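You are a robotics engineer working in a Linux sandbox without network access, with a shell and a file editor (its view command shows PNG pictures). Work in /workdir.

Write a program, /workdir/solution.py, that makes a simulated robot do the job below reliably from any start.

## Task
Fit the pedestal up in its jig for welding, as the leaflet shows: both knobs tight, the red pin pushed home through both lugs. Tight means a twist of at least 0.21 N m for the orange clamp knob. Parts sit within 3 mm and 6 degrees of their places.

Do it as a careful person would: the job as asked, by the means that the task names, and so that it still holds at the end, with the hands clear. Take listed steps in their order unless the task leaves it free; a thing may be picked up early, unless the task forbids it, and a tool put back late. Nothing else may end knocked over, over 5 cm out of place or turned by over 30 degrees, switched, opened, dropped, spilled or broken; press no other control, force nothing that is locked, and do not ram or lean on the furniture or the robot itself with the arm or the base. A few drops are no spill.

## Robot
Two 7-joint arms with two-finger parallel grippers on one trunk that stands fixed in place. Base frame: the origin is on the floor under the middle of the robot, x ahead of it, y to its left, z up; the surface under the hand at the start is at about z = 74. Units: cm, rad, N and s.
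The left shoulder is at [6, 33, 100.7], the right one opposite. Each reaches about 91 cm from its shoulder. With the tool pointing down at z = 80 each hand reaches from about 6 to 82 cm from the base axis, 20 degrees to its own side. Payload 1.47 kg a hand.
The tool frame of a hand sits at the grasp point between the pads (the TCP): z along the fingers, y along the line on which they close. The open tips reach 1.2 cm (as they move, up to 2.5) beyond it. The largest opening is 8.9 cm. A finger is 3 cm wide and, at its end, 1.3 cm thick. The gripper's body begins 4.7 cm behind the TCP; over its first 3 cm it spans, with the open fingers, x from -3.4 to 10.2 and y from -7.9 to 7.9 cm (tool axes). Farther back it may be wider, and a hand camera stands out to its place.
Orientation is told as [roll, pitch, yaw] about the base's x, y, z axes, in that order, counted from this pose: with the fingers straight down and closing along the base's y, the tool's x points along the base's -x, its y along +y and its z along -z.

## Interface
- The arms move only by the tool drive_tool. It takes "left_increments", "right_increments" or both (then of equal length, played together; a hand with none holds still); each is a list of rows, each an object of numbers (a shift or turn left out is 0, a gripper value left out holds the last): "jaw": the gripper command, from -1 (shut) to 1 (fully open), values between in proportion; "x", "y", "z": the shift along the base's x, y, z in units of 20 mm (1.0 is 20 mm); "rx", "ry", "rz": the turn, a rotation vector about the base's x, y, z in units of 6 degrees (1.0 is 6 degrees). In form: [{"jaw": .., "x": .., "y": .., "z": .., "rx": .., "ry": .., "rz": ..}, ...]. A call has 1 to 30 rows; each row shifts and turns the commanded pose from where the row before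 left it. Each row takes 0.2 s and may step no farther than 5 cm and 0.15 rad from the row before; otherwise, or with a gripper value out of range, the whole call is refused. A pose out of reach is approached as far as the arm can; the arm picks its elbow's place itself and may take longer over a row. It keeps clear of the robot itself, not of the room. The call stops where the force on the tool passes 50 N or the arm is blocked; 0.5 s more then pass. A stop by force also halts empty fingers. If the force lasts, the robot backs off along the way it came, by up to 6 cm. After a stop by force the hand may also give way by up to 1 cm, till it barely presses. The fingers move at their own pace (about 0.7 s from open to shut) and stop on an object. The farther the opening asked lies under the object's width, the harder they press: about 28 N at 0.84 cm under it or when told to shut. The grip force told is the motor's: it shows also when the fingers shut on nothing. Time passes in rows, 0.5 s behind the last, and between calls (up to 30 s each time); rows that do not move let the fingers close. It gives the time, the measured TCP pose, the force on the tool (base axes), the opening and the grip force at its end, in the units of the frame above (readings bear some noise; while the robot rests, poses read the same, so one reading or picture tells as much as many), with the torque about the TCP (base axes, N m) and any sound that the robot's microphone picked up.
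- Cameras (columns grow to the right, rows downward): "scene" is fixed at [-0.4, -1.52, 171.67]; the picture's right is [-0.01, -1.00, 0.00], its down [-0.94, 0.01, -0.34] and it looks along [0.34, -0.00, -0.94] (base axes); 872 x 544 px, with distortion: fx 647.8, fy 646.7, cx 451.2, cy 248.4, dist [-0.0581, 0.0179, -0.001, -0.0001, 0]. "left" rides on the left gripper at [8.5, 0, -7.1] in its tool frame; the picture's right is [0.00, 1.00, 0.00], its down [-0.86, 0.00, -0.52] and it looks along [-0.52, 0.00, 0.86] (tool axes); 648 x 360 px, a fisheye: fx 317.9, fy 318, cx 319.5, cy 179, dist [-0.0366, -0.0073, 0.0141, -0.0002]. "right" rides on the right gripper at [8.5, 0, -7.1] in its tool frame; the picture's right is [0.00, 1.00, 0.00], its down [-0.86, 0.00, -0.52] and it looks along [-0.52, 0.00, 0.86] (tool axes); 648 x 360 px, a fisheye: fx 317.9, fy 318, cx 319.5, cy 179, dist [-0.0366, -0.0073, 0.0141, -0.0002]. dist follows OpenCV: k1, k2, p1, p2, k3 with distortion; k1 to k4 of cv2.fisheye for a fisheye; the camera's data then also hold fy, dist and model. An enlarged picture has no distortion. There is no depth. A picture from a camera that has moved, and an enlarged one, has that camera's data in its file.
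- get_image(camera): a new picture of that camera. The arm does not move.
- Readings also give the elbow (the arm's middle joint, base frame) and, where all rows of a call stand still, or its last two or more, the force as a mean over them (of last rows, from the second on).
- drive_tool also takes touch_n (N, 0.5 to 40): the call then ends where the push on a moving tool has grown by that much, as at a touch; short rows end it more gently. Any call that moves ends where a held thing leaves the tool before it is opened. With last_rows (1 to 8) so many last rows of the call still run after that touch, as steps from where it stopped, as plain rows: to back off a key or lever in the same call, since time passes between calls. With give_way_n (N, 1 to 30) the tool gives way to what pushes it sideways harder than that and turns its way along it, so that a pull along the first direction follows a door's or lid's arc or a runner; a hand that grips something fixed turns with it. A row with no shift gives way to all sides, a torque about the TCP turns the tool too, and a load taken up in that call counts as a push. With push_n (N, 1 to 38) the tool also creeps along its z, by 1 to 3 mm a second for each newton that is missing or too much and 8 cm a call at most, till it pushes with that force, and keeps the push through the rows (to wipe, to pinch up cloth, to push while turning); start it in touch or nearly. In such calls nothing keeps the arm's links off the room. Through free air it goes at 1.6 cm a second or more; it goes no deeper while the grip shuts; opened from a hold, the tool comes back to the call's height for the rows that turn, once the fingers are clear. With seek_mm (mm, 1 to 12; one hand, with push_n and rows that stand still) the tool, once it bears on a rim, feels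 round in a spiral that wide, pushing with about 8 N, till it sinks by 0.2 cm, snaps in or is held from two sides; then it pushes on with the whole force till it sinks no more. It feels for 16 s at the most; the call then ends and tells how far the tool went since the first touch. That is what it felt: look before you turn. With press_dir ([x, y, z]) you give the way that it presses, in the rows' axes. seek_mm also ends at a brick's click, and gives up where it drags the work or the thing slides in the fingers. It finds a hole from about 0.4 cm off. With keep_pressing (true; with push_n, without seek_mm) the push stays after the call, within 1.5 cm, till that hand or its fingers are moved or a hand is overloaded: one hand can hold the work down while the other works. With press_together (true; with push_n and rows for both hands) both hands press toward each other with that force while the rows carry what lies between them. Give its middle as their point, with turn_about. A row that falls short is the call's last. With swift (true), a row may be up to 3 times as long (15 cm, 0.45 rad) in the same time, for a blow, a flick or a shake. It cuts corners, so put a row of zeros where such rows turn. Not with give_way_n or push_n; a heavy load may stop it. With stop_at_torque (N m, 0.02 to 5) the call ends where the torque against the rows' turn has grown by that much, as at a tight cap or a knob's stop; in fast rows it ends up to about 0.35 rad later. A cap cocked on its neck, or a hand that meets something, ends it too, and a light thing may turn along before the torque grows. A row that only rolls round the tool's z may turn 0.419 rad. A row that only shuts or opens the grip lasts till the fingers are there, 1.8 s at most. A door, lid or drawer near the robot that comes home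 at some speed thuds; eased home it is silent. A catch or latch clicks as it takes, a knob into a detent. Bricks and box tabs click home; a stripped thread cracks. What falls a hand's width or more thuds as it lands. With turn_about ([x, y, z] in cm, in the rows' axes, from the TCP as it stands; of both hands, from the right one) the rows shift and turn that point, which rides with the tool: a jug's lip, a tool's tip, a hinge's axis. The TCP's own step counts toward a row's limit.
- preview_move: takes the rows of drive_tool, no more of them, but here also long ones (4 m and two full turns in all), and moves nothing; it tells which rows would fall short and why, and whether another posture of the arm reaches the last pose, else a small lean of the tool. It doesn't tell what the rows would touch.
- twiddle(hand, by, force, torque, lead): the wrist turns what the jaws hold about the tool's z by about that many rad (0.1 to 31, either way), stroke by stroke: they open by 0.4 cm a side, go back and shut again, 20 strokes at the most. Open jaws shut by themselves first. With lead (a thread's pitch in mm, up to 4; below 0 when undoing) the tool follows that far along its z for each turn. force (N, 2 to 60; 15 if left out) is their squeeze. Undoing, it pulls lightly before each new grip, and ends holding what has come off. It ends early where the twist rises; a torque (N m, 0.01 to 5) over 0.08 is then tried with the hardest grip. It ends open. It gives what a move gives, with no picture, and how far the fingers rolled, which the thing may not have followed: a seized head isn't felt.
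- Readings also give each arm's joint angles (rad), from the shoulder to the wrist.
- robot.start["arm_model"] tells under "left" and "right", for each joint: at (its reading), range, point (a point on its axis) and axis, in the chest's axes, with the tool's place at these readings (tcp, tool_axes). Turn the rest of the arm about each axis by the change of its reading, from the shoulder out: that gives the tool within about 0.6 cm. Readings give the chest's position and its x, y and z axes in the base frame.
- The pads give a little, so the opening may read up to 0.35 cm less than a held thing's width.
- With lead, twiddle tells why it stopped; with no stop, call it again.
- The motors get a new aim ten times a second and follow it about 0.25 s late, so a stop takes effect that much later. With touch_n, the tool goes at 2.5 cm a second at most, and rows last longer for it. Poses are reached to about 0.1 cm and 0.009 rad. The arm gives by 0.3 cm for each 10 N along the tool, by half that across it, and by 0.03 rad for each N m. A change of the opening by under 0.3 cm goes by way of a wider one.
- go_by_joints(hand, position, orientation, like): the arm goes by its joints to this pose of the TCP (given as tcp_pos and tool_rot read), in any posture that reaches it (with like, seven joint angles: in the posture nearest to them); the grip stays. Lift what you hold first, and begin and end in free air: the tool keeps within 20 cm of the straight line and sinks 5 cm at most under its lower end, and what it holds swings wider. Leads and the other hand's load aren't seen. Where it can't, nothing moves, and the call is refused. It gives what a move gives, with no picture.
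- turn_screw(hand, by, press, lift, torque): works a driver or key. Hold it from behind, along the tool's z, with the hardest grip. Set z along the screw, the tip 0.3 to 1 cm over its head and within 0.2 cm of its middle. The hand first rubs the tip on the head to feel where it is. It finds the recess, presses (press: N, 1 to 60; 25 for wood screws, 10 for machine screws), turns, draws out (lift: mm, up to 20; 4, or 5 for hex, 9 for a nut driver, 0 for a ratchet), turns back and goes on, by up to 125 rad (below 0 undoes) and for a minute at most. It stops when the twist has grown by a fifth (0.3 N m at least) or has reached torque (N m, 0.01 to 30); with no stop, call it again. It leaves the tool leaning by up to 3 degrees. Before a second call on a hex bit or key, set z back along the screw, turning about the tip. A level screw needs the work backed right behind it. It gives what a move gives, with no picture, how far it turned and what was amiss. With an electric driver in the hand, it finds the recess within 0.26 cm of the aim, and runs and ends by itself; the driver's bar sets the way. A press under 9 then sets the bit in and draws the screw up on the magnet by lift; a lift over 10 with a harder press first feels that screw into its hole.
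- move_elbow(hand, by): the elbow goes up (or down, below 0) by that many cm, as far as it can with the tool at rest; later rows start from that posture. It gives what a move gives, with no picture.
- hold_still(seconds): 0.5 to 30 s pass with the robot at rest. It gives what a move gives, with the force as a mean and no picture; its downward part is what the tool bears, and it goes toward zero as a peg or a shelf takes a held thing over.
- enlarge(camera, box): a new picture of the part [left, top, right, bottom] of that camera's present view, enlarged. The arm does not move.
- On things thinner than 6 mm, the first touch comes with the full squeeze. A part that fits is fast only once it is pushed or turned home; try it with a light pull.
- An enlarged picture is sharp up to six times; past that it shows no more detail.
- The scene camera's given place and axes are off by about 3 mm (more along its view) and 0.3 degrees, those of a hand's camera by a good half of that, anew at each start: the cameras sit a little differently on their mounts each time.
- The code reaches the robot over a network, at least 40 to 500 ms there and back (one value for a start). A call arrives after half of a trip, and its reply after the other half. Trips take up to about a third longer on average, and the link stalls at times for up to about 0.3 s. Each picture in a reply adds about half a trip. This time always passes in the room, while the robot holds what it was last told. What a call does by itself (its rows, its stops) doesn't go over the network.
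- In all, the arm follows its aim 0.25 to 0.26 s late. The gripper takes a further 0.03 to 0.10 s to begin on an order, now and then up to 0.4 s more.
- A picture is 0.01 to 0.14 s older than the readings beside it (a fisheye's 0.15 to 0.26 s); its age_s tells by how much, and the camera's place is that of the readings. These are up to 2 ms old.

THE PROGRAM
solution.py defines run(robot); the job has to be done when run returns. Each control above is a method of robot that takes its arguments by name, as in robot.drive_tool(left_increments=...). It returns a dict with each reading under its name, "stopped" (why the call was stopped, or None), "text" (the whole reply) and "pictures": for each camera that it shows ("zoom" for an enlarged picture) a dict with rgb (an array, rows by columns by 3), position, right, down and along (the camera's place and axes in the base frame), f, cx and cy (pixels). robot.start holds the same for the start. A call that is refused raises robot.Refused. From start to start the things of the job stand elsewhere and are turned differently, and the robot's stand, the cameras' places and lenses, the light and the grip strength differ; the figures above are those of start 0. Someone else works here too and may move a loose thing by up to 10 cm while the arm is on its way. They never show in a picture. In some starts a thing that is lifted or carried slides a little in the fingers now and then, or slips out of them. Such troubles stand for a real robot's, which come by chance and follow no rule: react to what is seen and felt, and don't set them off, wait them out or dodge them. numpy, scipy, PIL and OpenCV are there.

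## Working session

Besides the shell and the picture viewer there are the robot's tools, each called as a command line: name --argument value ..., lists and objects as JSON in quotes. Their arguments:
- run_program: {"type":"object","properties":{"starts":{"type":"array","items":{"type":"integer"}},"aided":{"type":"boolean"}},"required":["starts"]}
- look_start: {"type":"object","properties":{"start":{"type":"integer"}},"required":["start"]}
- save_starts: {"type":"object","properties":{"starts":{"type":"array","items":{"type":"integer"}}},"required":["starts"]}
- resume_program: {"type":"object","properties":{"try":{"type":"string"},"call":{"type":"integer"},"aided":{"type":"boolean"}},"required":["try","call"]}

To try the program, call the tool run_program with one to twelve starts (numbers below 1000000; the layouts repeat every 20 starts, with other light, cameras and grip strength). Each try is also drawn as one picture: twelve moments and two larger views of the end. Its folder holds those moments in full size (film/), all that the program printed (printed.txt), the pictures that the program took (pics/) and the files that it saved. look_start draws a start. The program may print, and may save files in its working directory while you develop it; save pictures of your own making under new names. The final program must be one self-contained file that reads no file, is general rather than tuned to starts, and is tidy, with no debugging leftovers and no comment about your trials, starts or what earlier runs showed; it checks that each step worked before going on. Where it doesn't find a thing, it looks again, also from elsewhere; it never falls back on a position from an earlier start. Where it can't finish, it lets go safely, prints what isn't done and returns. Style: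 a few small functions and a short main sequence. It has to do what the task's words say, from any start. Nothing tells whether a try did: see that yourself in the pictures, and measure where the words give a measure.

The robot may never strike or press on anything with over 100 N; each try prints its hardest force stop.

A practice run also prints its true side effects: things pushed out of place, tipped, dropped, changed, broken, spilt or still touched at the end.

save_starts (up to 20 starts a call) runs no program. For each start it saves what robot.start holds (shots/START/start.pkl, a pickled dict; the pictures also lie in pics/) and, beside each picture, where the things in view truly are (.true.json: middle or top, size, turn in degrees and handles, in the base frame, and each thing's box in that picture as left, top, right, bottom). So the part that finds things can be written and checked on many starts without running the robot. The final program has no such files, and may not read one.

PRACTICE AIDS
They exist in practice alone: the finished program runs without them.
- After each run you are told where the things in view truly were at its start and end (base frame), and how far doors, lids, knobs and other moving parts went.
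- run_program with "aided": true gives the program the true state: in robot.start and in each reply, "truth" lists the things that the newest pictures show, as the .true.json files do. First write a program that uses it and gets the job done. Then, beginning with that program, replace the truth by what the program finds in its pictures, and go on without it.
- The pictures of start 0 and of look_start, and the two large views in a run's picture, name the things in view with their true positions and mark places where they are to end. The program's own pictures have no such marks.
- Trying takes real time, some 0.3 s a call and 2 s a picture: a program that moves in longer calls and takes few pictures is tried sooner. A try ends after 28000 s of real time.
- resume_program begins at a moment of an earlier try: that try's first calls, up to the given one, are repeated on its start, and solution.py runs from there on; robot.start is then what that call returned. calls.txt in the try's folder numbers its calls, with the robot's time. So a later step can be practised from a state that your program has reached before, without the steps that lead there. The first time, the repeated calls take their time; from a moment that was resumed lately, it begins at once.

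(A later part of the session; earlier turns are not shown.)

```bash
cd /workdir && cat src/30_arm.py src/40_cell.py
```

```text
# ---------------------------------------------------------------- the arms

OPEN = 8.9


def tip_reach(width):
    """How far the fingertips stand beyond the TCP at this opening."""
    return float(np.interp(width, (0, 2, 4, 5.8, 7, OPEN), (2.46, 2.54, 2.40, 2.15, 1.89, 1.22)))


def surface(prism, spacing):
    axes = [np.linspace(a, b, math.ceil((b - a) / spacing) + 1) for a, b in zip(prism.low, prism.high)]
    points = np.array(list(itertools.product(*axes)))
    return points[np.abs(prism.distance(points)) < 0.01]


@functools.lru_cache(None)
def gripper(width):
    """The gripper's shape in the tool frame, points on it, and the room that each point needs."""
    tip, inner = tip_reach(width), width / 2
    steps = [(0.7, 0.3, 0), (1.05, 0.75, 0.3), (1.35, 4.0, 0.75), (2.8, tip + 4.7, 4.0)]
    fingers = [block((-1.6, min(s * inner, s * (inner + thick)), tip - top),
                     (1.6, max(s * inner, s * (inner + thick)), tip - bottom))
               for thick, top, bottom in steps for s in BOTH]
    body = [block((-2.2, -7.9, -12), (2.2, 7.9, -4.7)), block((-3.4, -4, -12), (3.4, 4, -4.7)),
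            block((-6, -4.5, -24), (6, 4.5, -10)), block((6, -1.8, -13), (10.6, 1.8, -5.3))]
    fine, coarse = np.vstack([surface(p, 0.6) for p in fingers]), np.vstack([surface(p, 2.0) for p in body])
    return Shape(*fingers, *body), np.vstack([fine, coarse]), np.r_[[0.05] * len(fine), [1.0] * len(coarse)]


def line(start, goal, step, spin=0.0):
    """Poses from start to goal, at most step apart, with a further roll of spin about the tool's z."""
    way = offset(start, goal)
    roll = way[3:] + spin * Z
    count = max(1, math.ceil(max(np.linalg.norm(way[:3]) / step, np.linalg.norm(roll) / min(0.12, step / 12))))
    return [start @ twist(way * k / count) @ turn(Z, spin * k / count) for k in range(1, count + 1)]


class Arm:
    """An arm with its gripper and camera. All arms share one dict of the latest readings.

    The tool lands with some scatter about its command; aim is the pose about which it lands at present.
    """

    def __init__(self, robot, readings, hand):
        self.robot, self.readings, self.hand = robot, readings, hand
        self.side = 1 if hand == "left" else -1
        model, chest = readings["arm_model"][hand], frame(readings["chest position"], np.array(readings["chest axes"]).T)
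        self.zero, (self.lowest, self.highest) = np.array(model["at"]), np.array(model["range"]).T
        self.pivots, self.axes = transform(chest, model["point"]), unit(np.array(model["axis"]) @ chest[:3, :3].T)
        self.zero_pose = chest @ frame(model["tcp"], np.array(model["tool_axes"]).T)
        self.lens = readings["pictures"][hand]
        self.camera, self.mount = inverse(self.pose) @ camera_pose(self.lens), np.eye(4)
        self.aim, self.load, self.grip, self.origin = self.pose, None, None, None

    @property
    def pose(self):
        return tool_pose(self.readings[self.hand + "_tcp_pos"], self.readings[self.hand + "_tool_rot"])

    @property
    def width(self):
        return self.readings[self.hand + "_width"]

    @property
    def joints(self):
        return np.array(self.readings[self.hand + "_joint angles"])

    def body(self):
        return Thing("gripper", self.pose, gripper(round(self.width, 1))[0])

    def chain(self, joints):
        """The tool's pose and the joints' pivots and axes at these angles."""
        moved, pivots, axes = np.eye(4), [], []
        for pivot, axis, angle in zip(self.pivots, self.axes, joints - self.zero):
            pivots.append(transform(moved, pivot))
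            axes.append(moved[:3, :3] @ axis)
            turned = rotation(axis * angle)
            moved = moved @ frame(pivot - turned @ pivot, turned)
        return moved @ self.zero_pose, np.array(pivots), np.array(axes)

    def solve(self, pose):
        """Joint angles with the elbow up that reach the pose well within their ranges, or None."""
        joints, free = np.array([0, 0, 0, 1.9, 0, 1.2, 0]), [0, 1, 3, 4, 5, 6]
        for _ in range(25):
            tool, pivots, axes = self.chain(joints)
            error = np.r_[(pose - tool)[:3, 3] / 30, rotation_vector(pose[:3, :3] @ tool[:3, :3].T)]
            if np.linalg.norm(error) < 0.003:
                joints[6] = math.remainder(joints[6], 2 * math.pi)
                within = (joints > self.lowest + 0.1).all() and (joints < self.highest - 0.1).all()
                return joints if within and joints[3] > 0.55 else None
            jacobian = np.c_[np.cross(axes, tool[:3, 3] - pivots) / 30, axes].T[:, free]
            step = jacobian.T @ np.linalg.solve(jacobian @ jacobian.T + 0.001 * np.eye(6), error)
            joints[free] += step * min(1, 0.7 / np.abs(step).max())
        return None

    def links(self, joints):
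        """Points along the middle of the arm's links."""
        pivots = self.chain(joints)[1]
        return np.vstack([np.linspace(a, b, 5) for a, b in zip(pivots[1:], pivots[2:])])

    def call(self, control, **arguments):
        reply = getattr(self.robot, control)(**arguments)
        self.readings.update(reply)
        if control in ("go_by_joints", "twiddle"):
            self.aim = self.pose
        return reply

    def rows(self, poses):
        steps = [np.r_[(b - a)[:3, 3] / 2, rotation_vector(b[:3, :3] @ a[:3, :3].T) / math.radians(6)]
                 for a, b in zip([self.aim] + poses, poses)]
        return [dict(zip(("x", "y", "z", "rx", "ry", "rz"), step.tolist())) for step in steps]

    def can_follow(self, poses):
        rows = self.rows(poses[::-math.ceil(len(poses) / 30)][::-1])
        text = self.call("preview_move", **{self.hand + "_increments": rows})["text"]
        note("preview", self.hand, text[:200])
        return "fall short" not in text

    def spin_needed(self, goal):
        """The full turn to add to the shortest way to the goal, so that the last joint stays in its range."""
        joints = self.solve(goal)
        if joints is None:
            return 0
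        swings, turns = -self.side * (joints - self.joints)[[0, 2]], -self.side * (joints - self.joints)[6]
        return 2 * math.pi * round((turns - swings.sum() - offset(self.aim, goal)[5]) / (2 * math.pi))

    def drive(self, poses, **options):
        """Drives through the poses. Returns why the arm was stopped, or None."""
        rows, stopped = self.rows(poses), None
        while rows and not stopped:
            stopped = self.call("drive_tool", **{self.hand + "_increments": rows[:30]}, **options)["stopped"]
            rows = rows[30:]
        if stopped:
            way = unit((poses[-1] - self.aim)[:3, 3])
            self.aim = frame(way * (way @ (self.pose - self.aim)[:3, 3])) @ self.aim
        else:
            self.aim = poses[-1] @ twist(0.35 * offset(poses[-1], self.pose))
        note("drive", self.hand, len(poses), offset(self.aim, self.pose), stopped and stopped[:70])
        if mismatch(self.aim, self.pose) > 0.6:
            self.aim = self.pose
        self.check_load()
        return stopped

    def move(self, goal, step=2.0, **options):
        return self.drive(line(self.aim, goal, step), **options)

    def set_opening(self, width):
        self.call("drive_tool", **{self.hand + "_increments": [{"jaw": min(2 * width / OPEN - 1, 1.0)}]})

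    def mean_force(self):
        return np.array(self.call("hold_still", seconds=1.0)[self.hand + "_mean force"])

    def check_load(self):
        if self.load:
            self.load.pose = self.pose @ inverse(self.grip.pose)
            if self.width < max(self.grip.width - 0.6, self.grip.width / 2):
                part, self.load = self.load, None
                raise Lost(part, f"the {part.kind} slipped out of the fingers")

    def look(self, point, radius, screens=()):
        """An enlarged picture of what lies within radius of the point."""
        self.call("hold_still", seconds=0.5)
        self.check_load()
        local = transform(inverse(self.pose @ self.camera), point)
        middle = unit(local[:2]) * angle_between(local, Z) * self.lens["f"] + (self.lens["cx"], self.lens["cy"])
        half = max(math.atan(radius / np.linalg.norm(local)) * self.lens["f"], 54)
        box = np.clip([middle - half, middle + half], 0, self.lens["rgb"].shape[1::-1]).astype(int)
        if (box[1] - box[0]).min() < 20:
            raise Trouble("the place to look at is outside the picture")
        picture = self.call("enlarge", camera=self.hand, box=box.ravel().tolist())["pictures"]["zoom"]
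        return View(picture, self.mount, screens)


# ---------------------------------------------------------------- moving about the cell

LINK_RADIUS = 6.0


class Cell:
    """The arms and all that is known to be on the table."""

    def __init__(self, robot):
        readings = dict(robot.start)
        self.arms = [Arm(robot, readings, hand) for hand in ("right", "left")]
        self.things, self.jig, self.corner = [], None, None

    def other(self, arm):
        return self.arms[arm is self.arms[0]]

    def fitted(self):
        return [thing for thing in self.things if thing.place is not None]

    def loose(self, kind):
        return [thing for thing in self.things if thing.kind == kind and thing.place is None]

    def is_clear(self, points, room, ignore=None):
        return (points[:, 2] - room > TABLE_Z).all() and \
            not any(thing.touches(points, room) for thing in self.things if thing is not ignore)

    def hand_is_clear(self, pose, width, ignore=None, least=0.0):
        _, points, room = gripper(round(width, 1))
        return self.is_clear(transform(pose, points), np.maximum(room, least), ignore)

    def posture(self, arm, pose):
        """Joint angles that reach the pose with the links clear of the room, or None."""
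        joints = arm.solve(pose)
        if joints is not None and abs(joints[6]) < 2.8 and self.is_clear(arm.links(joints), LINK_RADIUS + 1):
            return joints
        return None

    def look(self, arm, point, radius):
        view = arm.look(point, radius)
        view.screens = [each.body() for each in self.arms]
        return view


def passes(cell, arm, pose):
    """Whether the hand and its load have room at this pose on their way."""
    if arm.load:
        points = transform(pose @ inverse(arm.grip.pose), arm.load.shape.edges[::2, :3])
        if not cell.is_clear(points, 1.0, arm.load):
            return False
    return cell.hand_is_clear(pose, arm.width, arm.load, 1.0)


def route(cell, arm, goal):
    """The lowest free way up, across and down to the goal, or None if the arm can follow none."""
    spin, lowest = arm.spin_needed(goal), min(arm.aim[2, 3], goal[2, 3])
    for height in lowest + np.array([0, 1.5, 3, 5, 7, 10, 14, 20, 28]):
        ends = [shift(z=max(height - pose[2, 3], 0)) @ pose for pose in (arm.aim, goal)]
        if all(passes(cell, arm, pose) for pose in line(*ends, 1.5, spin)[:-1]):
            legs = [line(arm.aim, ends[0], 2.0), line(*ends, 3.5, spin), line(ends[1], goal, 2.0)]
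            poses = [pose for leg in legs for pose in leg + leg[-1:] * (len(leg) > 1)]
            return poses if arm.can_follow(poses) else None
    return None


def try_travel(cell, arm, goal, other_busy=False):
    """Takes the tool to the goal, after parking the other arm if that is in the way. False if there is no way."""
    other, poses = cell.other(arm), route(cell, arm, goal)
    if not poses and not (other_busy or other.load) and mismatch(other.pose, parking(other)) > 1:
        park(cell, other)
        poses = route(cell, arm, goal)
    if not poses:
        return False
    stopped = arm.drive(poses)
    note("travel", arm.hand, goal[:3, 3], len(poses), arm.joints, stopped)
    if stopped or mismatch(arm.pose, goal) > 1:
        note(arm.readings["text"])
        raise Trouble(f"the {arm.hand} arm did not arrive")
    return True


def travel(cell, arm, goal):
    if not try_travel(cell, arm, goal):
        raise Trouble(f"the {arm.hand} arm finds no free way")


def parking(arm, z=120):
    return tool_pose((42, 36 * arm.side, z), (0, 0, math.pi))


def straighten(arm, pose):
    """Goes to a pose in free air in the elbow-up posture that the planning assumes."""
    arm.call("go_by_joints", hand=arm.hand, position=pose[:3, 3].tolist(), orientation=tool_angles(pose),
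             like=arm.solve(pose).tolist())


def park(cell, arm):
    if try_travel(cell, arm, parking(arm), other_busy=True):
        straighten(arm, parking(arm))


def viewpoint(arm, point, heading, slant, distance):
    """The tool pose from which the camera sees the point along this heading, slant from the vertical."""
    off_axis = np.clip(slant, 0.25, 0.5)
    target = arm.camera[:3, 3] + distance * np.array([-math.sin(off_axis), 0, math.cos(off_axis)])
    return tool_pose(point, (0, off_axis - slant, heading)) @ frame(-target)


def go_to_view(cell, arm, point, heading, slant, distance, other_busy=False):
    """Goes to the free viewpoint whose heading is nearest to the one asked for."""
    for change in sorted(np.arange(-3.0, 3.1, 0.25), key=abs):
        pose = viewpoint(arm, point, heading + change, slant, distance)
        if cell.posture(arm, pose) is not None and passes(cell, arm, pose) \
                and (mismatch(arm.pose, pose) < 1 or try_travel(cell, arm, pose, other_busy)):
            return
    raise Trouble(f"the {arm.hand} camera has no view of the place")


def go_and_look(cell, arm, point, radius, heading, slant=0.5, distance=26.0):
    go_to_view(cell, arm, point, heading, slant, distance)
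    return cell.look(arm, point, radius)
```

```bash
cd /workdir && cat src/50_search.py src/60_grips.py
```

```text
# ---------------------------------------------------------------- finding things

CHART_RADIUS, CHART_SCALE, PATCH, DIRECTIONS = 32, 4, 32, 12
COLOURS = {"jig": "pale", "leaflet": "pale", "rack": "pale", "tray": "pale", "knob": "orange", "pin": "red"}
TWO_FOLD = ("jig", "foot plate", "top plate")
UPRIGHT, LYING = [np.eye(4)], [turn(Y, QUARTER)]
ATTITUDES = {"foot plate": UPRIGHT, "top plate": UPRIGHT, "knob": UPRIGHT + LYING + [DOWN], "pin": LYING,
             **{kind: UPRIGHT + [STANDING] for kind in ("web", "rib", "lug")}}
RACK_SLOTS = [*[("web", shift(x, 0, BASE_Z + TAB) @ STANDING) for x in (4.65, 16.65)],
              *[("rib", shift(x, 0, BASE_Z) @ ACROSS) for x in (-4.85, -9.85)],
              *[("lug", shift(x, 0, BASE_Z + TAB) @ ACROSS) for x in (-15.35, -20.35)]]
FOUND = 0.45


class Chart:
    """A picture as seen from above, with maps of its colours and of its edges in each direction."""

    def __init__(self, cell, view):
        self.view = view
        middle = view.on_level(np.array(view.rgb.shape[1::-1]) / 2, TABLE_Z)
        self.above, fine = (view.from_above(middle, CHART_RADIUS, k * CHART_SCALE) for k in (1, 2))
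        power, angle = cv2.cartToPolar(*cv2.split(fine.gradient))
        weight = power / (power + (2 * FAINT_EDGE) ** 2)
        edges = [cv2.dilate(weight * (np.cos(angle - 2 * math.pi * k / DIRECTIONS) > 0.8), np.ones((3, 3)))[::2, ::2]
                 for k in range(DIRECTIONS)]
        self.edges = [cv2.GaussianBlur(edge, (0, 0), 0.7) - cv2.blur(edge, (13, 13)) for edge in edges]
        places = self.above.on_level(np.dstack(np.indices(edges[0].shape)[::-1]), TABLE_Z + 3)
        on_table = (places[..., :2] > cell.corner - 2).all(-1)
        self.colours = {name: mask & on_table for name, mask in self.above.colours().items()}

    def guesses(self, kind, poses):
        """For each patch that has the thing's colour, the best match of these poses moved level: (score, pose)."""
        shape, colour = SHAPES[kind], self.colours[COLOURS.get(kind, "steel")]
        layers = np.pad(np.array(self.edges + [colour], np.float32), [(0, 0)] + [(PATCH // 2, PATCH // 2)] * 2)
        windows = np.lib.stride_tricks.sliding_window_view(layers, (PATCH, PATCH), (1, 2))
        body, eye = surface(shape.prisms[0], shape.radius / 4), self.above.eye()
        body = body.mean(0) + 0.75 * (body - body.mean(0))
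        for row, column in itertools.product(range(0, len(colour), PATCH), repeat=2):
            if colour[row:row + PATCH, column:column + PATCH].sum() < 20:
                continue
            centre, best = np.array([column, row]) + PATCH // 2, (0, None)
            for pose in poses:
                pose = frame(self.above.on_level(centre, pose[2, 3]) - pose[:3, 3]) @ pose
                edges = shape.facing(transform(inverse(pose), eye))
                edges = edges[transform(pose, edges[:, :3])[:, 2] < pose[2, 3] + 6]
                edges, points = edges[::len(edges) // 100 + 1], transform(pose, body)
                _, pixels, _, normals = self.above.contour(pose, edges)
                layer = np.round(np.arctan2(*normals.T[::-1]) * DIRECTIONS / math.pi).astype(int) % DIRECTIONS
                inner = np.clip(self.above.project(points)[0], 0, len(colour) - 1)
                scores = windows[(layer, *np.round(pixels).astype(int).T[::-1])].sum(0) / len(edges) \
                    * (0.2 + windows[(DIRECTIONS, *np.round(inner).astype(int).T[::-1])].mean(0))
                if scores.max() > best[0]:
                    pixel = np.array(np.unravel_index(scores.argmax(), scores.shape)[::-1]) + (column, row)
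                    best = scores.max(), frame(self.above.on_level(pixel, pose[2, 3]) - pose[:3, 3]) @ pose
            if best[0]:
                yield best


def resting(kind, attitudes=UPRIGHT, headings=None, level=TABLE_Z):
    """The poses in which a thing rests on a level, in these attitudes, turned to these headings or to any."""
    shape = SHAPES[kind]
    if headings is None:
        headings = np.arange(0, math.pi if kind in TWO_FOLD else 2 * math.pi, min(0.8 / shape.radius, 0.2))
    return [shift(z=level - transform(attitude, [shape.low, shape.high])[:, 2].min()) @ turn(Z, heading) @ attitude
            for attitude in attitudes for heading in headings]


def colour_share(cell, thing, charts):
    """How much of what shows of the thing has its colour."""
    body = surface(thing.shape.prisms[0], thing.shape.radius / 8)
    points, hits = transform(thing.pose, body.mean(0) + 0.8 * (body - body.mean(0))), []
    for chart in charts:
        pixels = np.round(chart.above.project(points)[0]).astype(int)
        shown = chart.above.contains(pixels) & chart.view.contains(chart.view.project(points)[0])
        for screen in chart.view.screens + cell.things:
            shown &= ~screen.hides(points, chart.view.eye())
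        hits += list(chart.colours[COLOURS.get(thing.kind, "steel")][tuple(pixels[shown].T[::-1])])
    return sum(hits) / max(len(hits), 10)


def find(cell, charts, kind, poses, fixed=False):
    """The best match in the charts that is not a known thing, or None. A loose thing may lie on others."""
    guesses = [(score, pose, chart.view) for chart in charts for score, pose in chart.guesses(kind, poses)]
    views, matches = [chart.view for chart in charts], []
    for score, pose, view in sorted(guesses, key=lambda guess: -guess[0]):
        ray = view.eye() - pose[:3, 3]
        raised = (Thing(kind, frame(rise * ray / ray[2]) @ pose) for rise in np.arange(0, 0.1 if fixed else 2.6, 0.5))
        thing = next((each for each in raised if cell.is_clear(each.points()[::3], -0.24)), None)
        if thing:
            fit(thing, [view], 0.5, sliding(pose) if fixed else (1, 1, 0.5, 0.2, 0.2, 0.2), cell.things)
            seen = fit(thing, views, 0.4, sliding(pose) if fixed else ANY_POSE, cell.things)
            matches.append((seen * min(colour_share(cell, thing, charts) + 0.3, 1), thing))
        if len(matches) == 5:
            break
    quality, thing = max(matches, key=lambda match: match[0], default=(0, None))
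    note("find", kind, quality, thing and thing.pose[:3, 3], np.array(sorted(round(m[0], 2) for m in matches)))
    if quality < FOUND - 0.1 * fixed:
        return None
    cell.things.append(thing)
    return thing


def look_over_table(cell, x, heading):
    right, left = cell.arms
    stations = [(left, 24, 0.2), (left, 4, 0.2), (right, -18, 0.2), (right, -42, 0.4)]
    views = [go_and_look(cell, arm, (x, y, TABLE_Z), 27, heading if slant < 0.3 else -QUARTER, slant, 46.0)
             for arm, y, slant in stations]
    keep(cell, "survey", None, views)
    return views


def search(cell, kind, near=None):
    """Looks for a loose part: round a place first, then over the whole table from two sides."""
    def pictures():
        if near is not None:
            arm = cell.arms[int(near[1] > cell.jig.pose[1, 3] + 12)]
            arm.set_opening(OPEN)
            yield [go_and_look(cell, arm, near, 17, heading, 0.35, 34.0) for heading in (-1.2, 1.2)]
        yield look_over_table(cell, 40, math.pi)
        yield look_over_table(cell, 46, 0)

    top = max(thing.points()[:, 2].max() for thing in [cell.jig] + cell.fitted())
    for views in pictures():
        charts = [Chart(cell, view) for view in views]
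        keep(cell, "search", None, views)
        for level in (TABLE_Z, cell.jig.pose[2, 3] + PLATE, top - 1):
            if find(cell, charts, kind, resting(kind, ATTITUDES[kind], level=level)):
                return cell.things[-1]
    raise Trouble(f"the {kind} is nowhere to be seen")


def table_map(cell, views):
    """A grid of places on the table's level, and where the pictures show wood and where only something unknown."""
    grid = np.dstack(np.meshgrid(np.arange(10, 80, 0.5), np.arange(-80, 65, 0.5), [TABLE_Z], indexing="ij"))
    points = grid.reshape(-1, 3)
    wood, seen = np.zeros((2, len(points)), bool)
    for view in views:
        pixels = view.project(points)[0]
        shown = view.contains(pixels)
        for thing in view.screens + cell.things:
            shown[shown] = ~thing.hides(points[shown], view.eye())
        wood[shown] |= view.colours()["wood"][tuple(pixels[shown].astype(int).T[::-1])]
        seen |= shown
    return grid, *(cv2.morphologyEx(mask.reshape(grid.shape[:2]).astype(np.uint8), cv2.MORPH_OPEN, np.ones((7, 7))) > 0
                   for mask in (wood, seen & ~wood))


def mark_table(cell, views):
    """Finds the table's front right corner. Beyond its right end there may be a wall."""
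    grid, wood, _ = table_map(cell, views)
    cell.corner = np.percentile(grid[wood][:, :2], 0.3, axis=0)
    cell.things.append(Thing("wall", shift(y=cell.corner[1]), Shape(block((-100, -50, 0), (200, 0, 200)))))


def mark_clutter(cell, views):
    """Takes whatever else stands on the table beside the workplace for a box as high as it is wide."""
    grid, _, unknown = table_map(cell, views)
    unknown &= (grid[..., :2] > cell.corner + 2).all(-1) & (np.abs(grid[..., 1] - cell.jig.pose[1, 3]) > 38)
    count, labels = cv2.connectedComponents(unknown.astype(np.uint8))
    for label in range(1, count):
        low, high = grid[labels == label].min(0), grid[labels == label].max(0)
        height = min(1.3 * (high - low)[:2].min(), 14)
        cell.things.append(Thing("clutter", np.eye(4), Shape(block(low, high + height * Z))))
        note("clutter", low, high)


def calibrate_cameras(cell):
    views = [go_and_look(cell, arm, cell.jig.pose[:3, 3], 13, arm.side * heading, slant, 30.0) for arm in cell.arms
             for heading, slant in ((-0.8, 0.75), (-2.2, 0.3), (2.2, 0.45), (0.9, 0.3))]
    fit(cell.jig, views, 0.4, sliding(cell.jig.pose), cell.things)
    calibrate(cell.jig, views, [arm.mount for arm in cell.arms], cell.things)
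    note("jig", cell.jig.pose[:3, 3], support(cell.jig, views, cell.things), *[offset(np.eye(4), arm.mount) for arm in cell.arms])
    keep(cell, "jig", cell.jig, views)


def find_jig(cell):
    """Finds the jig, with its x to the left, and what may stand in the arms' way. Returns the pictures."""
    for x, heading in ((44, -QUARTER), (40, math.pi)):
        views = look_over_table(cell, x, heading)
        cell.things.clear()
        mark_table(cell, views)
        charts = [Chart(cell, view) for view in views]
        cell.jig = find(cell, charts, "jig", resting("jig"), fixed=True)
        if cell.jig:
            find(cell, charts, "leaflet", resting("leaflet", [STANDING], spread(0.03, 14)), fixed=True)
            mark_clutter(cell, views)
            return views
    raise Trouble("the jig is nowhere to be seen")


def find_parts(cell, views):
    """Finds the stands, which are square with the jig, and the parts. What is missed is searched for later."""
    charts = [Chart(cell, view) for view in views]
    square = math.atan2(*cell.jig.pose[1::-1, 0]) + QUARTER * np.arange(4)
    rack = find(cell, charts, "rack", resting("rack", headings=square), fixed=True)
    if rack:
        cell.things += [Thing(kind, rack.pose @ slot) for kind, slot in RACK_SLOTS]
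        fit(rack, views, 0.3, sliding(rack.pose), cell.things)
        for part, (_, slot) in zip(cell.things[-len(RACK_SLOTS):], RACK_SLOTS):
            part.pose = rack.pose @ slot
    find(cell, charts, "tray", resting("tray", headings=square), fixed=True)
    for kind in ("foot plate", "top plate", "knob", "knob"):
        find(cell, charts, kind, resting(kind, headings=[0] if kind == "knob" else None))
    pin = find(cell, charts, "pin", resting("pin", LYING, level=TABLE_Z + 1.2))
    if pin and pin.middle()[2] > TABLE_Z + 1.8:
        foot = np.r_[transform(pin.pose, -3.2 * Z)[:2], TABLE_Z]
        cell.things.append(Thing("pin rest", frame(foot) @ turn(Z, math.atan2(*-pin.pose[1::-1, 2]))))


def survey(cell):
    for arm in cell.arms[::-1]:
        straighten(arm, parking(arm, 112))
    views = find_jig(cell)
    calibrate_cameras(cell)
    find_parts(cell, views)
    keep(cell, "found", None, views)


# ---------------------------------------------------------------- choosing a grip

Grip = namedtuple("Grip", "pose width cost")
Grasp = namedtuple("Grasp", "arm grip tool")
GAP = 0.9
APPROACH = 5.0


def grip_at(tips, approach, closing, width, cost=0.0, lean=0.0, roll=0.0):
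    """The grip whose shut fingertips have their middle at tips, all in the part's frame."""
    axes = np.c_[np.cross(closing, approach), closing, approach]
    pose = frame(tips, axes) @ turn(Y, lean) @ turn(X, roll) @ shift(z=-tip_reach(width))
    return Grip(pose, width, cost + 3 * abs(lean) + 8 * abs(roll))


def spread(step, count):
    return [k * step for k in range(-count, count + 1)]


@functools.lru_cache(None)
def grips(kind):
    """The grips with which a part can be put into its place."""
    if kind in ("foot plate", "top plate"):
        return [grip_at((x, 0, z), -Z, Y, 5.8, 0.3 * abs(x) + cost, lean, roll)
                for x in spread(1.0, 5 if kind == "foot plate" else 3) for lean in spread(0.2, 1)
                for roll in spread(0.1, 1) for z, cost in ((-0.55, 0), (-0.35, 0.2), (-0.23, 0.4))]
    if kind == "knob":
        return [grip_at((0, 0, z), -Z, Y, 3.15, cost) for z, cost in ((1.0, 0), (1.7, 0.5), (2.2, 1))]
    if kind == "pin":
        return [grip_at((x, 0, 1.75), X, Y, 2.35, cost) for x, cost in ((1.2, 0), (0.7, 0.5))]
    if kind == "rib":
        return [grip_at((0, 2.4, 0), -Y, X, 5.8)]
    thickness, level = (0.5, 2.8) if kind == "web" else (0.6, 1.6)
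    return [grip_at((0, level, 0), -Y, Z, thickness)]


def grip_is_clear(cell, part, tool, width):
    """Whether the fingers can come in along their axis and shut."""
    opened = [(tool @ shift(z=-back), width + GAP) for back in (0, 1, 2.5, APPROACH)]
    return all(cell.hand_is_clear(pose, opening, part) for pose, opening in opened + [(tool, width)])


def seating(cell, arm, part, grip, seat):
    """Of the part's alike poses in its seat, the one that suits the arm best with this grip, or None."""
    options = []
    for pose in (seat @ symmetry for symmetry in SYMMETRIES[part.kind]):
        tool = pose @ grip.pose
        joints = cell.posture(arm, tool) if tool[2, 2] < -0.85 else None
        if joints is not None:
            options.append((abs(joints[6]) + 40 * (1 + tool[2, 2]), pose))
    for _, pose in sorted(options, key=lambda option: option[0]):
        if grip_is_clear(cell, part, pose @ grip.pose, grip.width):
            return pose
    return None


def grasps(cell, part, seat, arms):
    """The grasps of the part where it lies with which it can also be put into its seat, the best first."""
    options = []
    for grip, symmetry, aside in itertools.product(grips(part.kind), SYMMETRIES[part.kind], spread(0.27, 1)):
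        tool = part.pose @ symmetry @ grip.pose @ shift(y=aside)
        for arm in arms if tool[2, 2] < -0.7 else ():
            awkward = 8 * (1 + tool[2, 2]) - 0.15 * tool[:3, 0] @ arm.aim[:3, 0] + 1.5 * (arm.hand == "left")
            options.append((grip.cost + 3 * abs(aside) + awkward, Grasp(arm, grip, tool)))
    for _, (arm, grip, tool) in sorted(options, key=lambda option: option[0]):
        if grip_is_clear(cell, part, tool, grip.width) \
                and all(cell.posture(arm, tool @ shift(z=-back)) is not None for back in (0, APPROACH)) \
                and seating(cell, arm, part, grip, seat) is not None:
            yield Grasp(arm, grip, tool)


def go_over(cell, part, options):
    """Brings a hand over the first of the grasps that it can get to."""
    for grasp in itertools.islice(options, 30):
        if try_travel(cell, grasp.arm, grasp.tool @ shift(z=-APPROACH)):
            return grasp
    raise Trouble(f"there is no way to grasp the {part.kind}")
```

```bash
cd /workdir && cat src/65_pick.py src/70_job.py
```

```text
# ---------------------------------------------------------------- picking a part up

SEEN = 0.45


def heading_of(pose):
    return tool_angles(pose)[2]


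def view_radius(part):
    return part.shape.radius + 1.5


def fit_at_rest(cell, part, views, reach):
    """Fits a loose part. One that lies about level is set level on what is under it. Returns its support."""
    seen = fit(part, views, reach, screens=cell.things)
    upward = part.pose[2, :3]
    vertical = np.abs(upward) == np.abs(upward).max()
    middle = frame(part.middle())
    level = middle @ frame(axes=tipping(part.pose[:3, :3] @ (upward * vertical), Z)) @ inverse(middle) @ part.pose
    points = transform(level, part.shape.edges[:, :3])
    rises = [rise for rise in np.arange(-0.6, 0.5, 0.02) if cell.is_clear(points + rise * Z, -0.12, part)]
    if np.abs(points - part.points())[:, 2].max() > 0.17 or not rises or rises[0] == -0.6:
        part.pose = shift(z=max(TABLE_Z - part.points()[:, 2].min(), 0)) @ part.pose
        return seen
    part.pose = shift(z=rises[0] + 0.11) @ level
    return fit(part, views, 0.15, sliding(part.pose), cell.things)


def locate(cell, arm, part, heading):
    """Measures a loose part from two sides. Returns the pictures."""
    arm.set_opening(OPEN)
    views = [go_and_look(cell, arm, part.middle(), view_radius(part), heading + change, 0.6) for change in (-1.1, 1.1)]
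    seen = fit_at_rest(cell, part, views, 0.4)
    note("located", part.kind, part.middle(), seen)
    keep(cell, "loc", part, views)
    if seen < SEEN:
        raise Lost(part, f"the {part.kind} is not where it was")
    return views


def find_again(cell, part):
    if part in cell.things:
        cell.things.remove(part)
        search(cell, part.kind, np.r_[part.middle()[:2], TABLE_Z])


def way_to_room(cell, part):
    """The shortest free slide after which the fingers have room on all sides of the part."""
    points, others = part.points()[::4], [thing for thing in cell.things if thing is not part]
    for room, distance, heading in itertools.product((2.3, 1.2), (1.5, 2.5, 4, 6), ROUND[::2]):
        way = distance * heading[:3, 0]
        on_table = (part.middle() + way)[0] > cell.corner[0] + 3
        if on_table and not any(thing.touches(points + way, room) or thing.touches(points + way / 2, -0.2) for thing in others):
            return way
    raise Trouble(f"there is no room to grasp the {part.kind}")


def drag_free(cell, arm, part):
    """Presses the shut fingertips on a part that is hemmed in and drags it out."""
    way = way_to_room(cell, part)
    above = np.r_[part.middle()[:2], part.points()[:, 2].max() + tip_reach(0)]
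    tools = [tool_pose(above, (0, 0, heading)) for heading in spread(QUARTER / 2, 4)]
    tools = [tool for tool in tools if cell.posture(arm, tool) is not None
             and all(cell.hand_is_clear(frame(share * way) @ tool, 0, part) for share in (0, 0.5, 1))]
    go_over(cell, part, (Grasp(arm, None, tool) for tool in sorted(tools, key=lambda tool: mismatch(tool, arm.pose))))
    arm.set_opening(0)
    arm.move(arm.aim @ shift(z=APPROACH + 1.5), 0.5, touch_n=3)
    arm.drive([arm.aim] * 4 + line(arm.aim, frame(way + 0.3 * unit(way)) @ arm.aim, 0.3), push_n=10)
    note("dragged", way, arm.pose[:3, 3], arm.readings[arm.hand + "_force"])
    arm.move(arm.aim @ shift(z=-APPROACH), 1.0)
    part.pose = frame(way) @ part.pose


def take(part, grasp):
    """Comes in from over the grasp and shuts the fingers on the part."""
    arm, grip, tool = grasp
    note("grasp", arm.hand, grip.cost, tool_angles(tool))
    arm.set_opening(grip.width + GAP)
    stopped = arm.move(tool, 0.5, touch_n=6)
    error = offset(tool, arm.pose) * (1, 0, 1, 0, 1, 0)
    note("down", offset(tool, arm.pose), stopped)
    if error[2] < -0.25:
        raise Trouble(f"the fingers met something beside the {part.kind}")
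    arm.set_opening(max(grip.width - 1.0, 0))
    note("shut", arm.width, offset(tool, arm.pose))
    if abs(arm.width - grip.width) > 0.35:
        raise Trouble(f"the fingers missed the {part.kind}")
    arm.load, arm.grip, arm.origin = part, grip._replace(pose=grip.pose @ twist(error)), part.pose


def release(arm):
    arm.load = None
    arm.set_opening(min(arm.width + GAP, OPEN))
    arm.move(arm.aim @ shift(z=-APPROACH), 1.0, touch_n=15)
    arm.set_opening(OPEN)


def put_back(cell, arm):
    """Sets the held part down where it was taken from."""
    tool = arm.origin @ arm.grip.pose
    travel(cell, arm, shift(z=2.5) @ tool)
    arm.move(shift(z=-0.2) @ tool, 0.25, touch_n=6)
    release(arm)


def pick_up(cell, part, seat):
    """Lifts the part with a grip that suits its seat. Returns the arm that holds it."""
    grasp = next(grasps(cell, part, seat, cell.arms), None)
    arm = grasp.arm if grasp else cell.arms[int(part.middle()[1] > 0)]
    views = locate(cell, arm, part, heading_of(grasp.tool if grasp else arm.pose))
    if not next(grasps(cell, part, seat, cell.arms), None):
        drag_free(cell, arm, part)
        views = locate(cell, arm, part, heading_of(arm.pose))
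    arm = go_over(cell, part, grasps(cell, part, seat, cell.arms)).arm
    views.append(cell.look(arm, part.middle(), view_radius(part)))
    fit_at_rest(cell, part, views, 0.15)
    note("over", part.kind, part.middle(), support(part, views[-1:], cell.things))
    keep(cell, "pick", part, views)
    if support(part, views[-1:], cell.things) < SEEN - 0.1:
        raise Lost(part, f"the {part.kind} is not where it was")
    take(part, go_over(cell, part, grasps(cell, part, seat, [arm])))
    arm.move(shift(z=2.5) @ arm.aim, 0.7)
    return arm


# ---------------------------------------------------------------- the job

DECK = 2 * PLATE + WEB_HEIGHT
PLACES = [("foot plate", shift(z=PLATE / 2)),
          *[("knob", shift(s * STUD_X, 0, PLATE)) for s in BOTH],
          *[("web", shift(0, s * WEB_Y, PLATE) @ STANDING) for s in BOTH],
          *[("rib", shift(s * RIB_X, 0, PLATE) @ ACROSS) for s in BOTH],
          ("top plate", shift(z=DECK - PLATE / 2)),
          *[("lug", shift(s * LUG_X, 0, DECK) @ ACROSS) for s in BOTH],
          ("pin", shift(-LUG_X - 0.3, 0, DECK + EYE_HEIGHT) @ turn(Y, -QUARTER))]
RESTS_ON = {"web": "foot plate", "rib": "web", "top plate": "web", "lug": "top plate", "pin": "lug"}
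ENGAGEMENT = {"foot plate": STUD_HEIGHT, "knob": STUD_HEIGHT - PLATE, "web": TAB, "rib": WEB_HEIGHT,
              "top plate": TAB, "lug": TAB, "pin": PIN_LENGTH}
THREAD_LENGTH, TIGHT_TORQUE, MAX_SETBACKS = 0.9, 0.3, 5
ASIDE = [(0, 0), (0, 0), (0.12, 0), (-0.12, 0), (0, 0.12), (0, -0.12), (0.2, 0.2), (-0.2, -0.2)]


def seat_for(cell, kind, place):
    """Where the part belongs, going by the measured poses of the parts that take it."""
    design = cell.jig.pose @ place
    errors = [offset(design, thing.pose @ inverse(thing.place) @ place)
              for thing in cell.fitted() if thing.kind == RESTS_ON.get(kind)]
    return design @ twist(np.mean(errors, 0)) if errors else design


def way_out(cell, kind):
    """Axes whose z is the direction in which a part leaves its seat."""
    return (cell.jig.pose @ turn(Y, -QUARTER * (kind == "pin")))[:3, :3]


def watch(cell, arm, point, radius):
    """Pictures of a place on the jig from the hand that works and from the other one."""
    observer = cell.other(arm)
    go_to_view(cell, observer, transform(cell.jig.pose, (0, 0, 5)), -0.8 * observer.side, 0.95, 36.0, True)
    return [cell.look(each, point, radius) for each in (observer, arm)]


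def measure_load(cell, arm):
    """Finds how the part sits in the fingers, where it may have slid."""
    part = arm.load
    views = watch(cell, arm, part.middle(), view_radius(part))
    axes, before = np.abs(arm.grip.pose[:3, :3]), part.pose
    for reach in (0.25, 0.6, 1.2):
        part.pose = before
        seen = fit(part, views, reach, np.r_[axes @ (2 * reach, 0.05, 2 * reach), axes @ (0.05, reach, 0.02)], cell.things)
        note("in hand", part.kind, offset(before, part.pose), seen)
        if seen > SEEN:
            arm.grip = arm.grip._replace(pose=inverse(part.pose) @ arm.pose)
            break
    keep(cell, "held", part, views)


def slide_pin(arm, seat, axes, unloaded, end):
    """Slides the pin in short steps till it stands out by end. False if it jams.

    It is steered to ride lightly on the floor of the eyes, so that it neither lifts nor cocks a lug.
    """
    way, jams = np.sign(end - (arm.load.pose - seat)[:3, 3] @ axes[:, 2]), 0
    for _ in range(30):
        out, force = (arm.load.pose - seat)[:3, 3] @ axes[:, 2], (arm.mean_force() - unloaded) @ axes
        note("pin", round(out, 2), force.round(1))
        if way * (out - end) > -0.06:
            return True
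        jammed = abs(force[2]) > 3.5
        jams += jammed
        if jams > 2:
            break
        aside = np.clip(0.025 * (force[:2] - (1.5 * (out < PIN_LENGTH - 0.7), 0)), -0.06, 0.06)
        step = way * (-0.5 if jammed else min(0.5, abs(out - end)))
        arm.move(frame(axes @ (*aside, step)) @ arm.aim, 0.125, touch_n=6)
    return False


def push_pin(arm, seat, axes):
    """Pushes the pin home and eases off, which sets the first lug upright again; or draws it out if it jams."""
    unloaded = arm.mean_force()
    if slide_pin(arm, seat, axes, unloaded, -0.17):
        return slide_pin(arm, seat, axes, unloaded, 0.04)
    if not slide_pin(arm, seat, axes, unloaded, PIN_LENGTH + 0.3):
        raise Trouble("the pin is stuck")
    return False


def lower(arm, tool):
    """Lowers the tool till its load bears on something. Whether it got down to the given pose."""
    stopped = arm.move(shift(z=-0.1) @ tool, 0.25, touch_n=8)
    note("lowered", (arm.pose - tool)[:3, 3], stopped and stopped[:30], arm.readings[arm.hand + "_force"], arm.readings[arm.hand + "_ft_torque"])
    return arm.pose[2, 3] - tool[2, 3] < 0.25


def insert(cell, arm, seat):
    """Feels the held part into its seat. Where it meets a rim it backs off, is measured anew and aimed aside."""
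    kind, axes = arm.load.kind, way_out(cell, arm.load.kind)
    if seat is None:
        raise Trouble(f"the {kind} cannot be set down with this grip")
    levels = ENGAGEMENT[kind] + 1.2, ENGAGEMENT[kind] + 0.3, THREAD_LENGTH * (kind == "knob")
    travel(cell, arm, frame(axes[:, 2] * levels[0]) @ seat @ arm.grip.pose)
    for aside in ASIDE:
        measure_load(cell, arm)
        over, near, end = (frame(axes @ (*aside, out)) @ seat @ arm.grip.pose for out in levels)
        arm.move(over, 0.7)
        arm.move(near, 0.5, touch_n=8)
        if push_pin(arm, seat, axes) if kind == "pin" else lower(arm, end):
            return
        arm.move(over, 0.7)
    raise Trouble(f"the {kind} does not go into its place")


def tighten(arm):
    arm.load = None
    for _ in range(5):
        reply = arm.call("twiddle", hand=arm.hand, by=31.0, force=15.0, torque=TIGHT_TORQUE, lead=PITCH_MM)
        note("twiddle", reply["stopped"], reply["fingers rolled"], arm.pose[:3, 3])
        if "twist" in (reply["stopped"] or ""):
            return
    raise Trouble("the knob does not get tight")


def seating_error(cell, part, seat, views):
    """Fits the part near the seat. Returns its support and how far off it is, as a share of what may pass."""
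    part.pose = seat
    seen = fit(part, views, 0.15, (0.2, 0.2, 0.2, 0.05, 0.05, 0.05), cell.things)
    note("placed", part.kind, offset(seat, part.pose), seen)
    return seen, np.abs(offset(seat, part.pose) / (0.28, 0.28, 0.28, 0.1, 0.1, 0.1)).max()


def fit_part(cell, kind, place):
    seat = seat_for(cell, kind, place)
    part = min(cell.loose(kind), key=lambda thing: mismatch(thing.pose, seat), default=None) or search(cell, kind)
    arm = pick_up(cell, part, seat)
    insert(cell, arm, seating(cell, arm, part, arm.grip, seat))
    if kind == "knob":
        tighten(arm)
    release(arm)
    views = watch(cell, arm, transform(seat, part.shape.middle), view_radius(part))
    seen, error = seating_error(cell, part, seat, views)
    keep(cell, "placed", part, views)
    if seen < SEEN or error > 1:
        raise Lost(part, f"the {kind} does not sit in its place")
    part.place = place


def inspect(cell):
    """Checks the pedestal from four sides. Parts that have left their places count as loose again."""
    middle = transform(cell.jig.pose, (0, 0, 4))
    views = [go_and_look(cell, arm, middle, 12, arm.side * heading, slant, 30.0) for arm in cell.arms
             for heading, slant in ((-0.7, 0.85), (-2.3, 0.6))]
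    for part in cell.fitted():
        seen, error = seating_error(cell, part, cell.jig.pose @ part.place, views)
        if seen < SEEN - 0.15 or error > 1.5:
            part.place = None
    keep(cell, "inspect", None, views)


def free_hands(cell):
    """Puts back what is held, and draws the hands away from whatever they are near."""
    for arm in cell.arms:
        if arm.load:
            put_back(cell, arm)
        elif not passes(cell, arm, arm.pose):
            release(arm)


def still_to_fit(cell):
    return [(kind, place) for kind, place in PLACES if not any(part.place is place for part in cell.things)]


def assemble(cell):
    """Fits the parts in the leaflet's order, and takes stock after each setback and at the end."""
    setback = None
    for _ in range(MAX_SETBACKS):
        try:
            if setback:
                free_hands(cell)
            if isinstance(setback, Lost):
                find_again(cell, setback.part)
            if setback and cell.fitted():
                inspect(cell)
            while still_to_fit(cell):
                fit_part(cell, *still_to_fit(cell)[0])
            inspect(cell)
            if not still_to_fit(cell):
                return
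            setback = None
        except Trouble as trouble:
            note("SETBACK", trouble)
            setback = trouble
    raise setback or Trouble("parts do not stay in their places")


def run(robot):
    cell = Cell(robot)
    try:
        survey(cell)
        assemble(cell)
    except (Trouble, robot.Refused) as trouble:
        print(f"Stopped: {trouble}. Not fitted: {', '.join(kind for kind, _ in still_to_fit(cell))}.")
    with contextlib.suppress(Trouble, robot.Refused):
        free_hands(cell)
    for arm in cell.arms:
        with contextlib.suppress(Trouble, robot.Refused):
            park(cell, arm)
```

```bash
cd /workdir && cat build.py hooks.py n.sh show.py off.py t10.py; ls runs; ls
```

```text
"""build.py [final] [key=value ...]"""
import glob,re,sys
src=''.join(open(f).read() for f in sorted(glob.glob('/workdir/src/[0-9]*.py')))
if 'final' in sys.argv:
    src=''.join(l for l in src.splitlines(True) if not re.match(r'\s*(note|keep)\(',l))
else:
    opt={a.split('=')[0]:eval(a.split('=')[1]) if a.split('=')[1][0].isdigit() and not a.startswith('run') else a.split('=')[1] for a in sys.argv[1:]}
    if 'run' in opt:
        d=glob.glob(f"/workdir/runs/{opt['run']}*")[0]; opt['resume']=f"{d}/state_{opt['part']:02d}.pkl"
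        opt['call']=int([l for l in open(d+'/notes.txt') if l.rstrip().endswith(f"checkpoint {opt['part']}")][0].split()[0][1:]); print(d,opt['call'])
    src+=f'\nOPTIONS = {opt!r}\n'+open('/workdir/hooks.py').read()+(open('/workdir/'+opt['exp']).read() if 'exp' in opt else '')
open('/workdir/solution.py','w').write(src); compile(src,'solution.py','exec')

# ======== development hooks (not part of the final program)
import pickle as _pk, time as _time, os as _os
np.set_printoptions(precision=3, suppress=True, linewidth=200)
_S = {"n": 0, "k": 0, "cell": None, "log": None}
def note(*a):
    c = _S["cell"]
    if _S["log"] is None: _S["log"] = open("notes.txt", "w")
    f = lambda x: ("%.3f" % x) if isinstance(x, float) else str(np.array(x)) if isinstance(x, (list, tuple, np.ndarray)) else str(x).replace("\n", " | ")
    print("#%d t%.0f c%.0f" % (_S["n"], c.arms[0].readings["t"] if c else 0, _time.process_time()), *map(f, a), file=_S["log"], flush=True)
def _pack(t):
    return dict(kind=t.kind, pose=t.pose.copy(), place=t.place, box=None if t.kind in SHAPES else [(p.low, p.high) for p in t.shape.prisms])
def keep(cell, tag, part, views):
    _S["k"] += 1
    d = dict(tag=tag, call=_S["n"], part=cell.things.index(part) if part in cell.things else None, things=[_pack(t) for t in cell.things], truth=cell.arms[0].readings.get("truth"),
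             views=[dict(rgb=cv2.imencode(".jpg", v.rgb, [1, 97, cv2.IMWRITE_JPEG_SAMPLING_FACTOR, cv2.IMWRITE_JPEG_SAMPLING_FACTOR_444])[1], given=v.given, mount=v.mount.copy(), f=v.focal, c=v.centre, screens=[_pack(t) for t in v.screens]) for v in views])
    _pk.dump(d, open("k%03d_%s_%s.pkl" % (_S["k"], tag, part.kind.split()[0] if part else ""), "wb"))
def checkpoint(cell, index):
    _pk.dump(dict(things=[_pack(t) for t in cell.things], mounts=[a.mount for a in cell.arms], start=_S["start"], index=index, corner=cell.corner), open("state_%02d.pkl" % index, "wb")); note("checkpoint", index)
class _Counting:
    def __init__(s, robot): s.r = robot; s.start = robot.start; s.Refused = robot.Refused
    def __getattr__(s, name):
        def call(**k):
            r = getattr(s.r, name)(**k); _S["n"] += 1; return r
        return call
_init = Cell.__init__
def _cell_init(self, robot):
    _init(self, robot); _S["cell"] = self
Cell.__init__ = _cell_init
_run = run
def run(robot):
    import traceback
    robot = _Counting(robot)
    try:
        count = [0]
        if OPTIONS.get("resume"):
            st = _pk.load(open(OPTIONS["resume"], "rb")); now = robot.start; robot.start = st["start"]; _S["start"] = st["start"]; _S["n"] = OPTIONS["call"]; count[0] = st["index"]
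            def _resumed(cell):
                cell.arms[0].readings.update({k: v for k, v in now.items() if k != "pictures"}); cell.corner = st.get("corner", np.array([20., -58]))
                for a, m in zip(cell.arms, st["mounts"]): a.mount[:] = m; a.aim = a.pose
                for d in st["things"]:
                    t = Thing(d["kind"], d["pose"], d["box"] and Shape(*[block(*b) for b in d["box"]])); cell.things.append(t)
                    if d["place"] is not None: t.place = min((p for k, p in PLACES if k == t.kind), key=lambda p: mismatch(p, d["place"]))
                    if t.kind == "jig": cell.jig = t
            globals()["survey"] = _resumed
        else:
            _S["start"] = {k: v for k, v in robot.start.items() if k != "truth"}
        del PLACES[OPTIONS.get("until", 99):]
        _fit_part = fit_part
        def _fp(cell, *a):
            checkpoint(cell, count[0]); count[0] += 1
            return _fit_part(cell, *a)
        globals()["fit_part"] = _fp
        _run(robot); note("END")
    except Exception:
        note("EXC", traceback.format_exc()[-900:]); print(traceback.format_exc()[-300:])
#!/bin/bash
# n.sh RUN [egrep-exclude]
for f in /workdir/runs/$1*/notes.txt; do echo "== $(basename $(dirname $f))"; grep -Ev " (${2:-drive|travel|checkpoint}) " $f | sed 's/  */ /g; s/\[ /[/g' | cut -c1-${3:-220}; done
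import sys
from off import *
ims=[]
for pat in sys.argv[2:]:
  for f in sorted(glob.glob(f'runs/{sys.argv[1]}*/k*{pat}*.pkl')):
    p,V,T,d=kept(f); print(f)
    ims+=[draw(v,[p] if p else [t for t in T if t.kind!='wall'],T) for v in V]
n=len(ims); cols=2 if n<=4 else 3 if n<=9 else 4 if n<=16 else 5; contact(ims,cols,min(648,1944//cols))
import pickle,glob,time
from sheet import sheet as contact
exec(''.join(open(f).read() for f in sorted(glob.glob('/workdir/src/[0-9]*.py'))))
np.set_printoptions(precision=3,suppress=True,linewidth=170)
def draw(view,things,screens=(),up=1,crop=None):
    im=cv2.resize(view.rgb,None,fx=up,fy=up,interpolation=cv2.INTER_CUBIC)
    allp=[]
    for t in things:
        e=sights(t,[view],screens)[0][1]; p,px,d,n=view.contour(t.pose,e); _,_,g,w,s=view.match(t.pose,e,.03)
        ok=w*np.exp(-.5*(g/np.hypot(.04,.7*s))**2)>.5; allp.append(px)
        for (u,v),o in zip((px+.5)*up-.5,ok): cv2.circle(im,(int(u*16),int(v*16)),14,(0,255,0) if o else (255,0,255),-1,cv2.LINE_AA,4)
    if crop and len(allp[0]):
        p=np.vstack(allp)*up; c=(p.min(0)+p.max(0))/2; r=int((p.max(0)-p.min(0)).max()/2*crop)
        im=cv2.getRectSubPix(im,(2*r,2*r),tuple(map(float,c)))
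    return im
def note(*a): pass
def keep(*a): pass
def unpack(d):
    t=Thing(d['kind'],d['pose'],d['box'] and Shape(*[block(*b) for b in d['box']])); t.place=d['place']; return t
def kept(f):
    d=pickle.load(open(glob.glob(f)[0],'rb')); T=[unpack(t) for t in d['things']]; V=[]
    for v in d['views']:
        g=v['given']; V.append(View(dict(rgb=cv2.imdecode(v['rgb'],1),position=g[:3,3],right=g[:3,0],down=g[:3,1],along=g[:3,2],f=v['f'],cx=v['c'][0],cy=v['c'][1]),v['mount'],[unpack(t) for t in v['screens']]))
    return (None if d['part'] is None else T[d['part']]),V,T,d
def fake_cell(T,start=2):
    class R: pass
    r=R(); r.start=pickle.load(open(f'/workdir/shots/{start}/start.pkl','rb')); c=Cell(r); c.things=T; c.corner=np.array([20.,-58]); c.jig=[t for t in T if t.kind=='jig'][0]; return c
import off
from off import *
off.note=lambda *a: print('%.0f'%time.process_time(),*[round(float(x),2) if isinstance(x,(float,np.floating)) else x for x in a])
def test(run,show=True):
    p,V,T,d=kept(f'runs/{run}*/k001*'); _,W,_,_=kept(f'runs/{run}*/k*_jig*')
    cell=fake_cell([Thing('jig',np.eye(4))]); off.look_over_table=lambda *a:V
    find_jig(cell); print(cell.corner)
    for v,w in zip(V,(W[-1],W[-1],W[0],W[0])): v.mount=w.mount
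    find_parts(cell,V)
    contact([draw(v,cell.things,cell.things) for v in V],2,648)
import sys
test(sys.argv[1])
002_start2
003_start2
004_start2
005_start0
005_start13
005_start16
005_start7
006_start2
007_start2
008_start2
009_start2
010_start2
011_start2
012_start2
013_start2
014_start2
015_start2
016_start2
017_start2
018_start2
019_start0
019_start1
019_start3
019_start4
019_start5
019_start6
__pycache__
build.py
dev.py
e_pin.py
exp1.py
geo.py
hooks.py
kin.py
mont.py
my
n.sh
off.py
pics
rect.py
runs
sheet.py
shots
show.py
solution.py
src
start0
t1.py
t10.py
t2.py
t3.py
t4.py
t5.py
t6.py
t7.py
t8.py
t9.py
```

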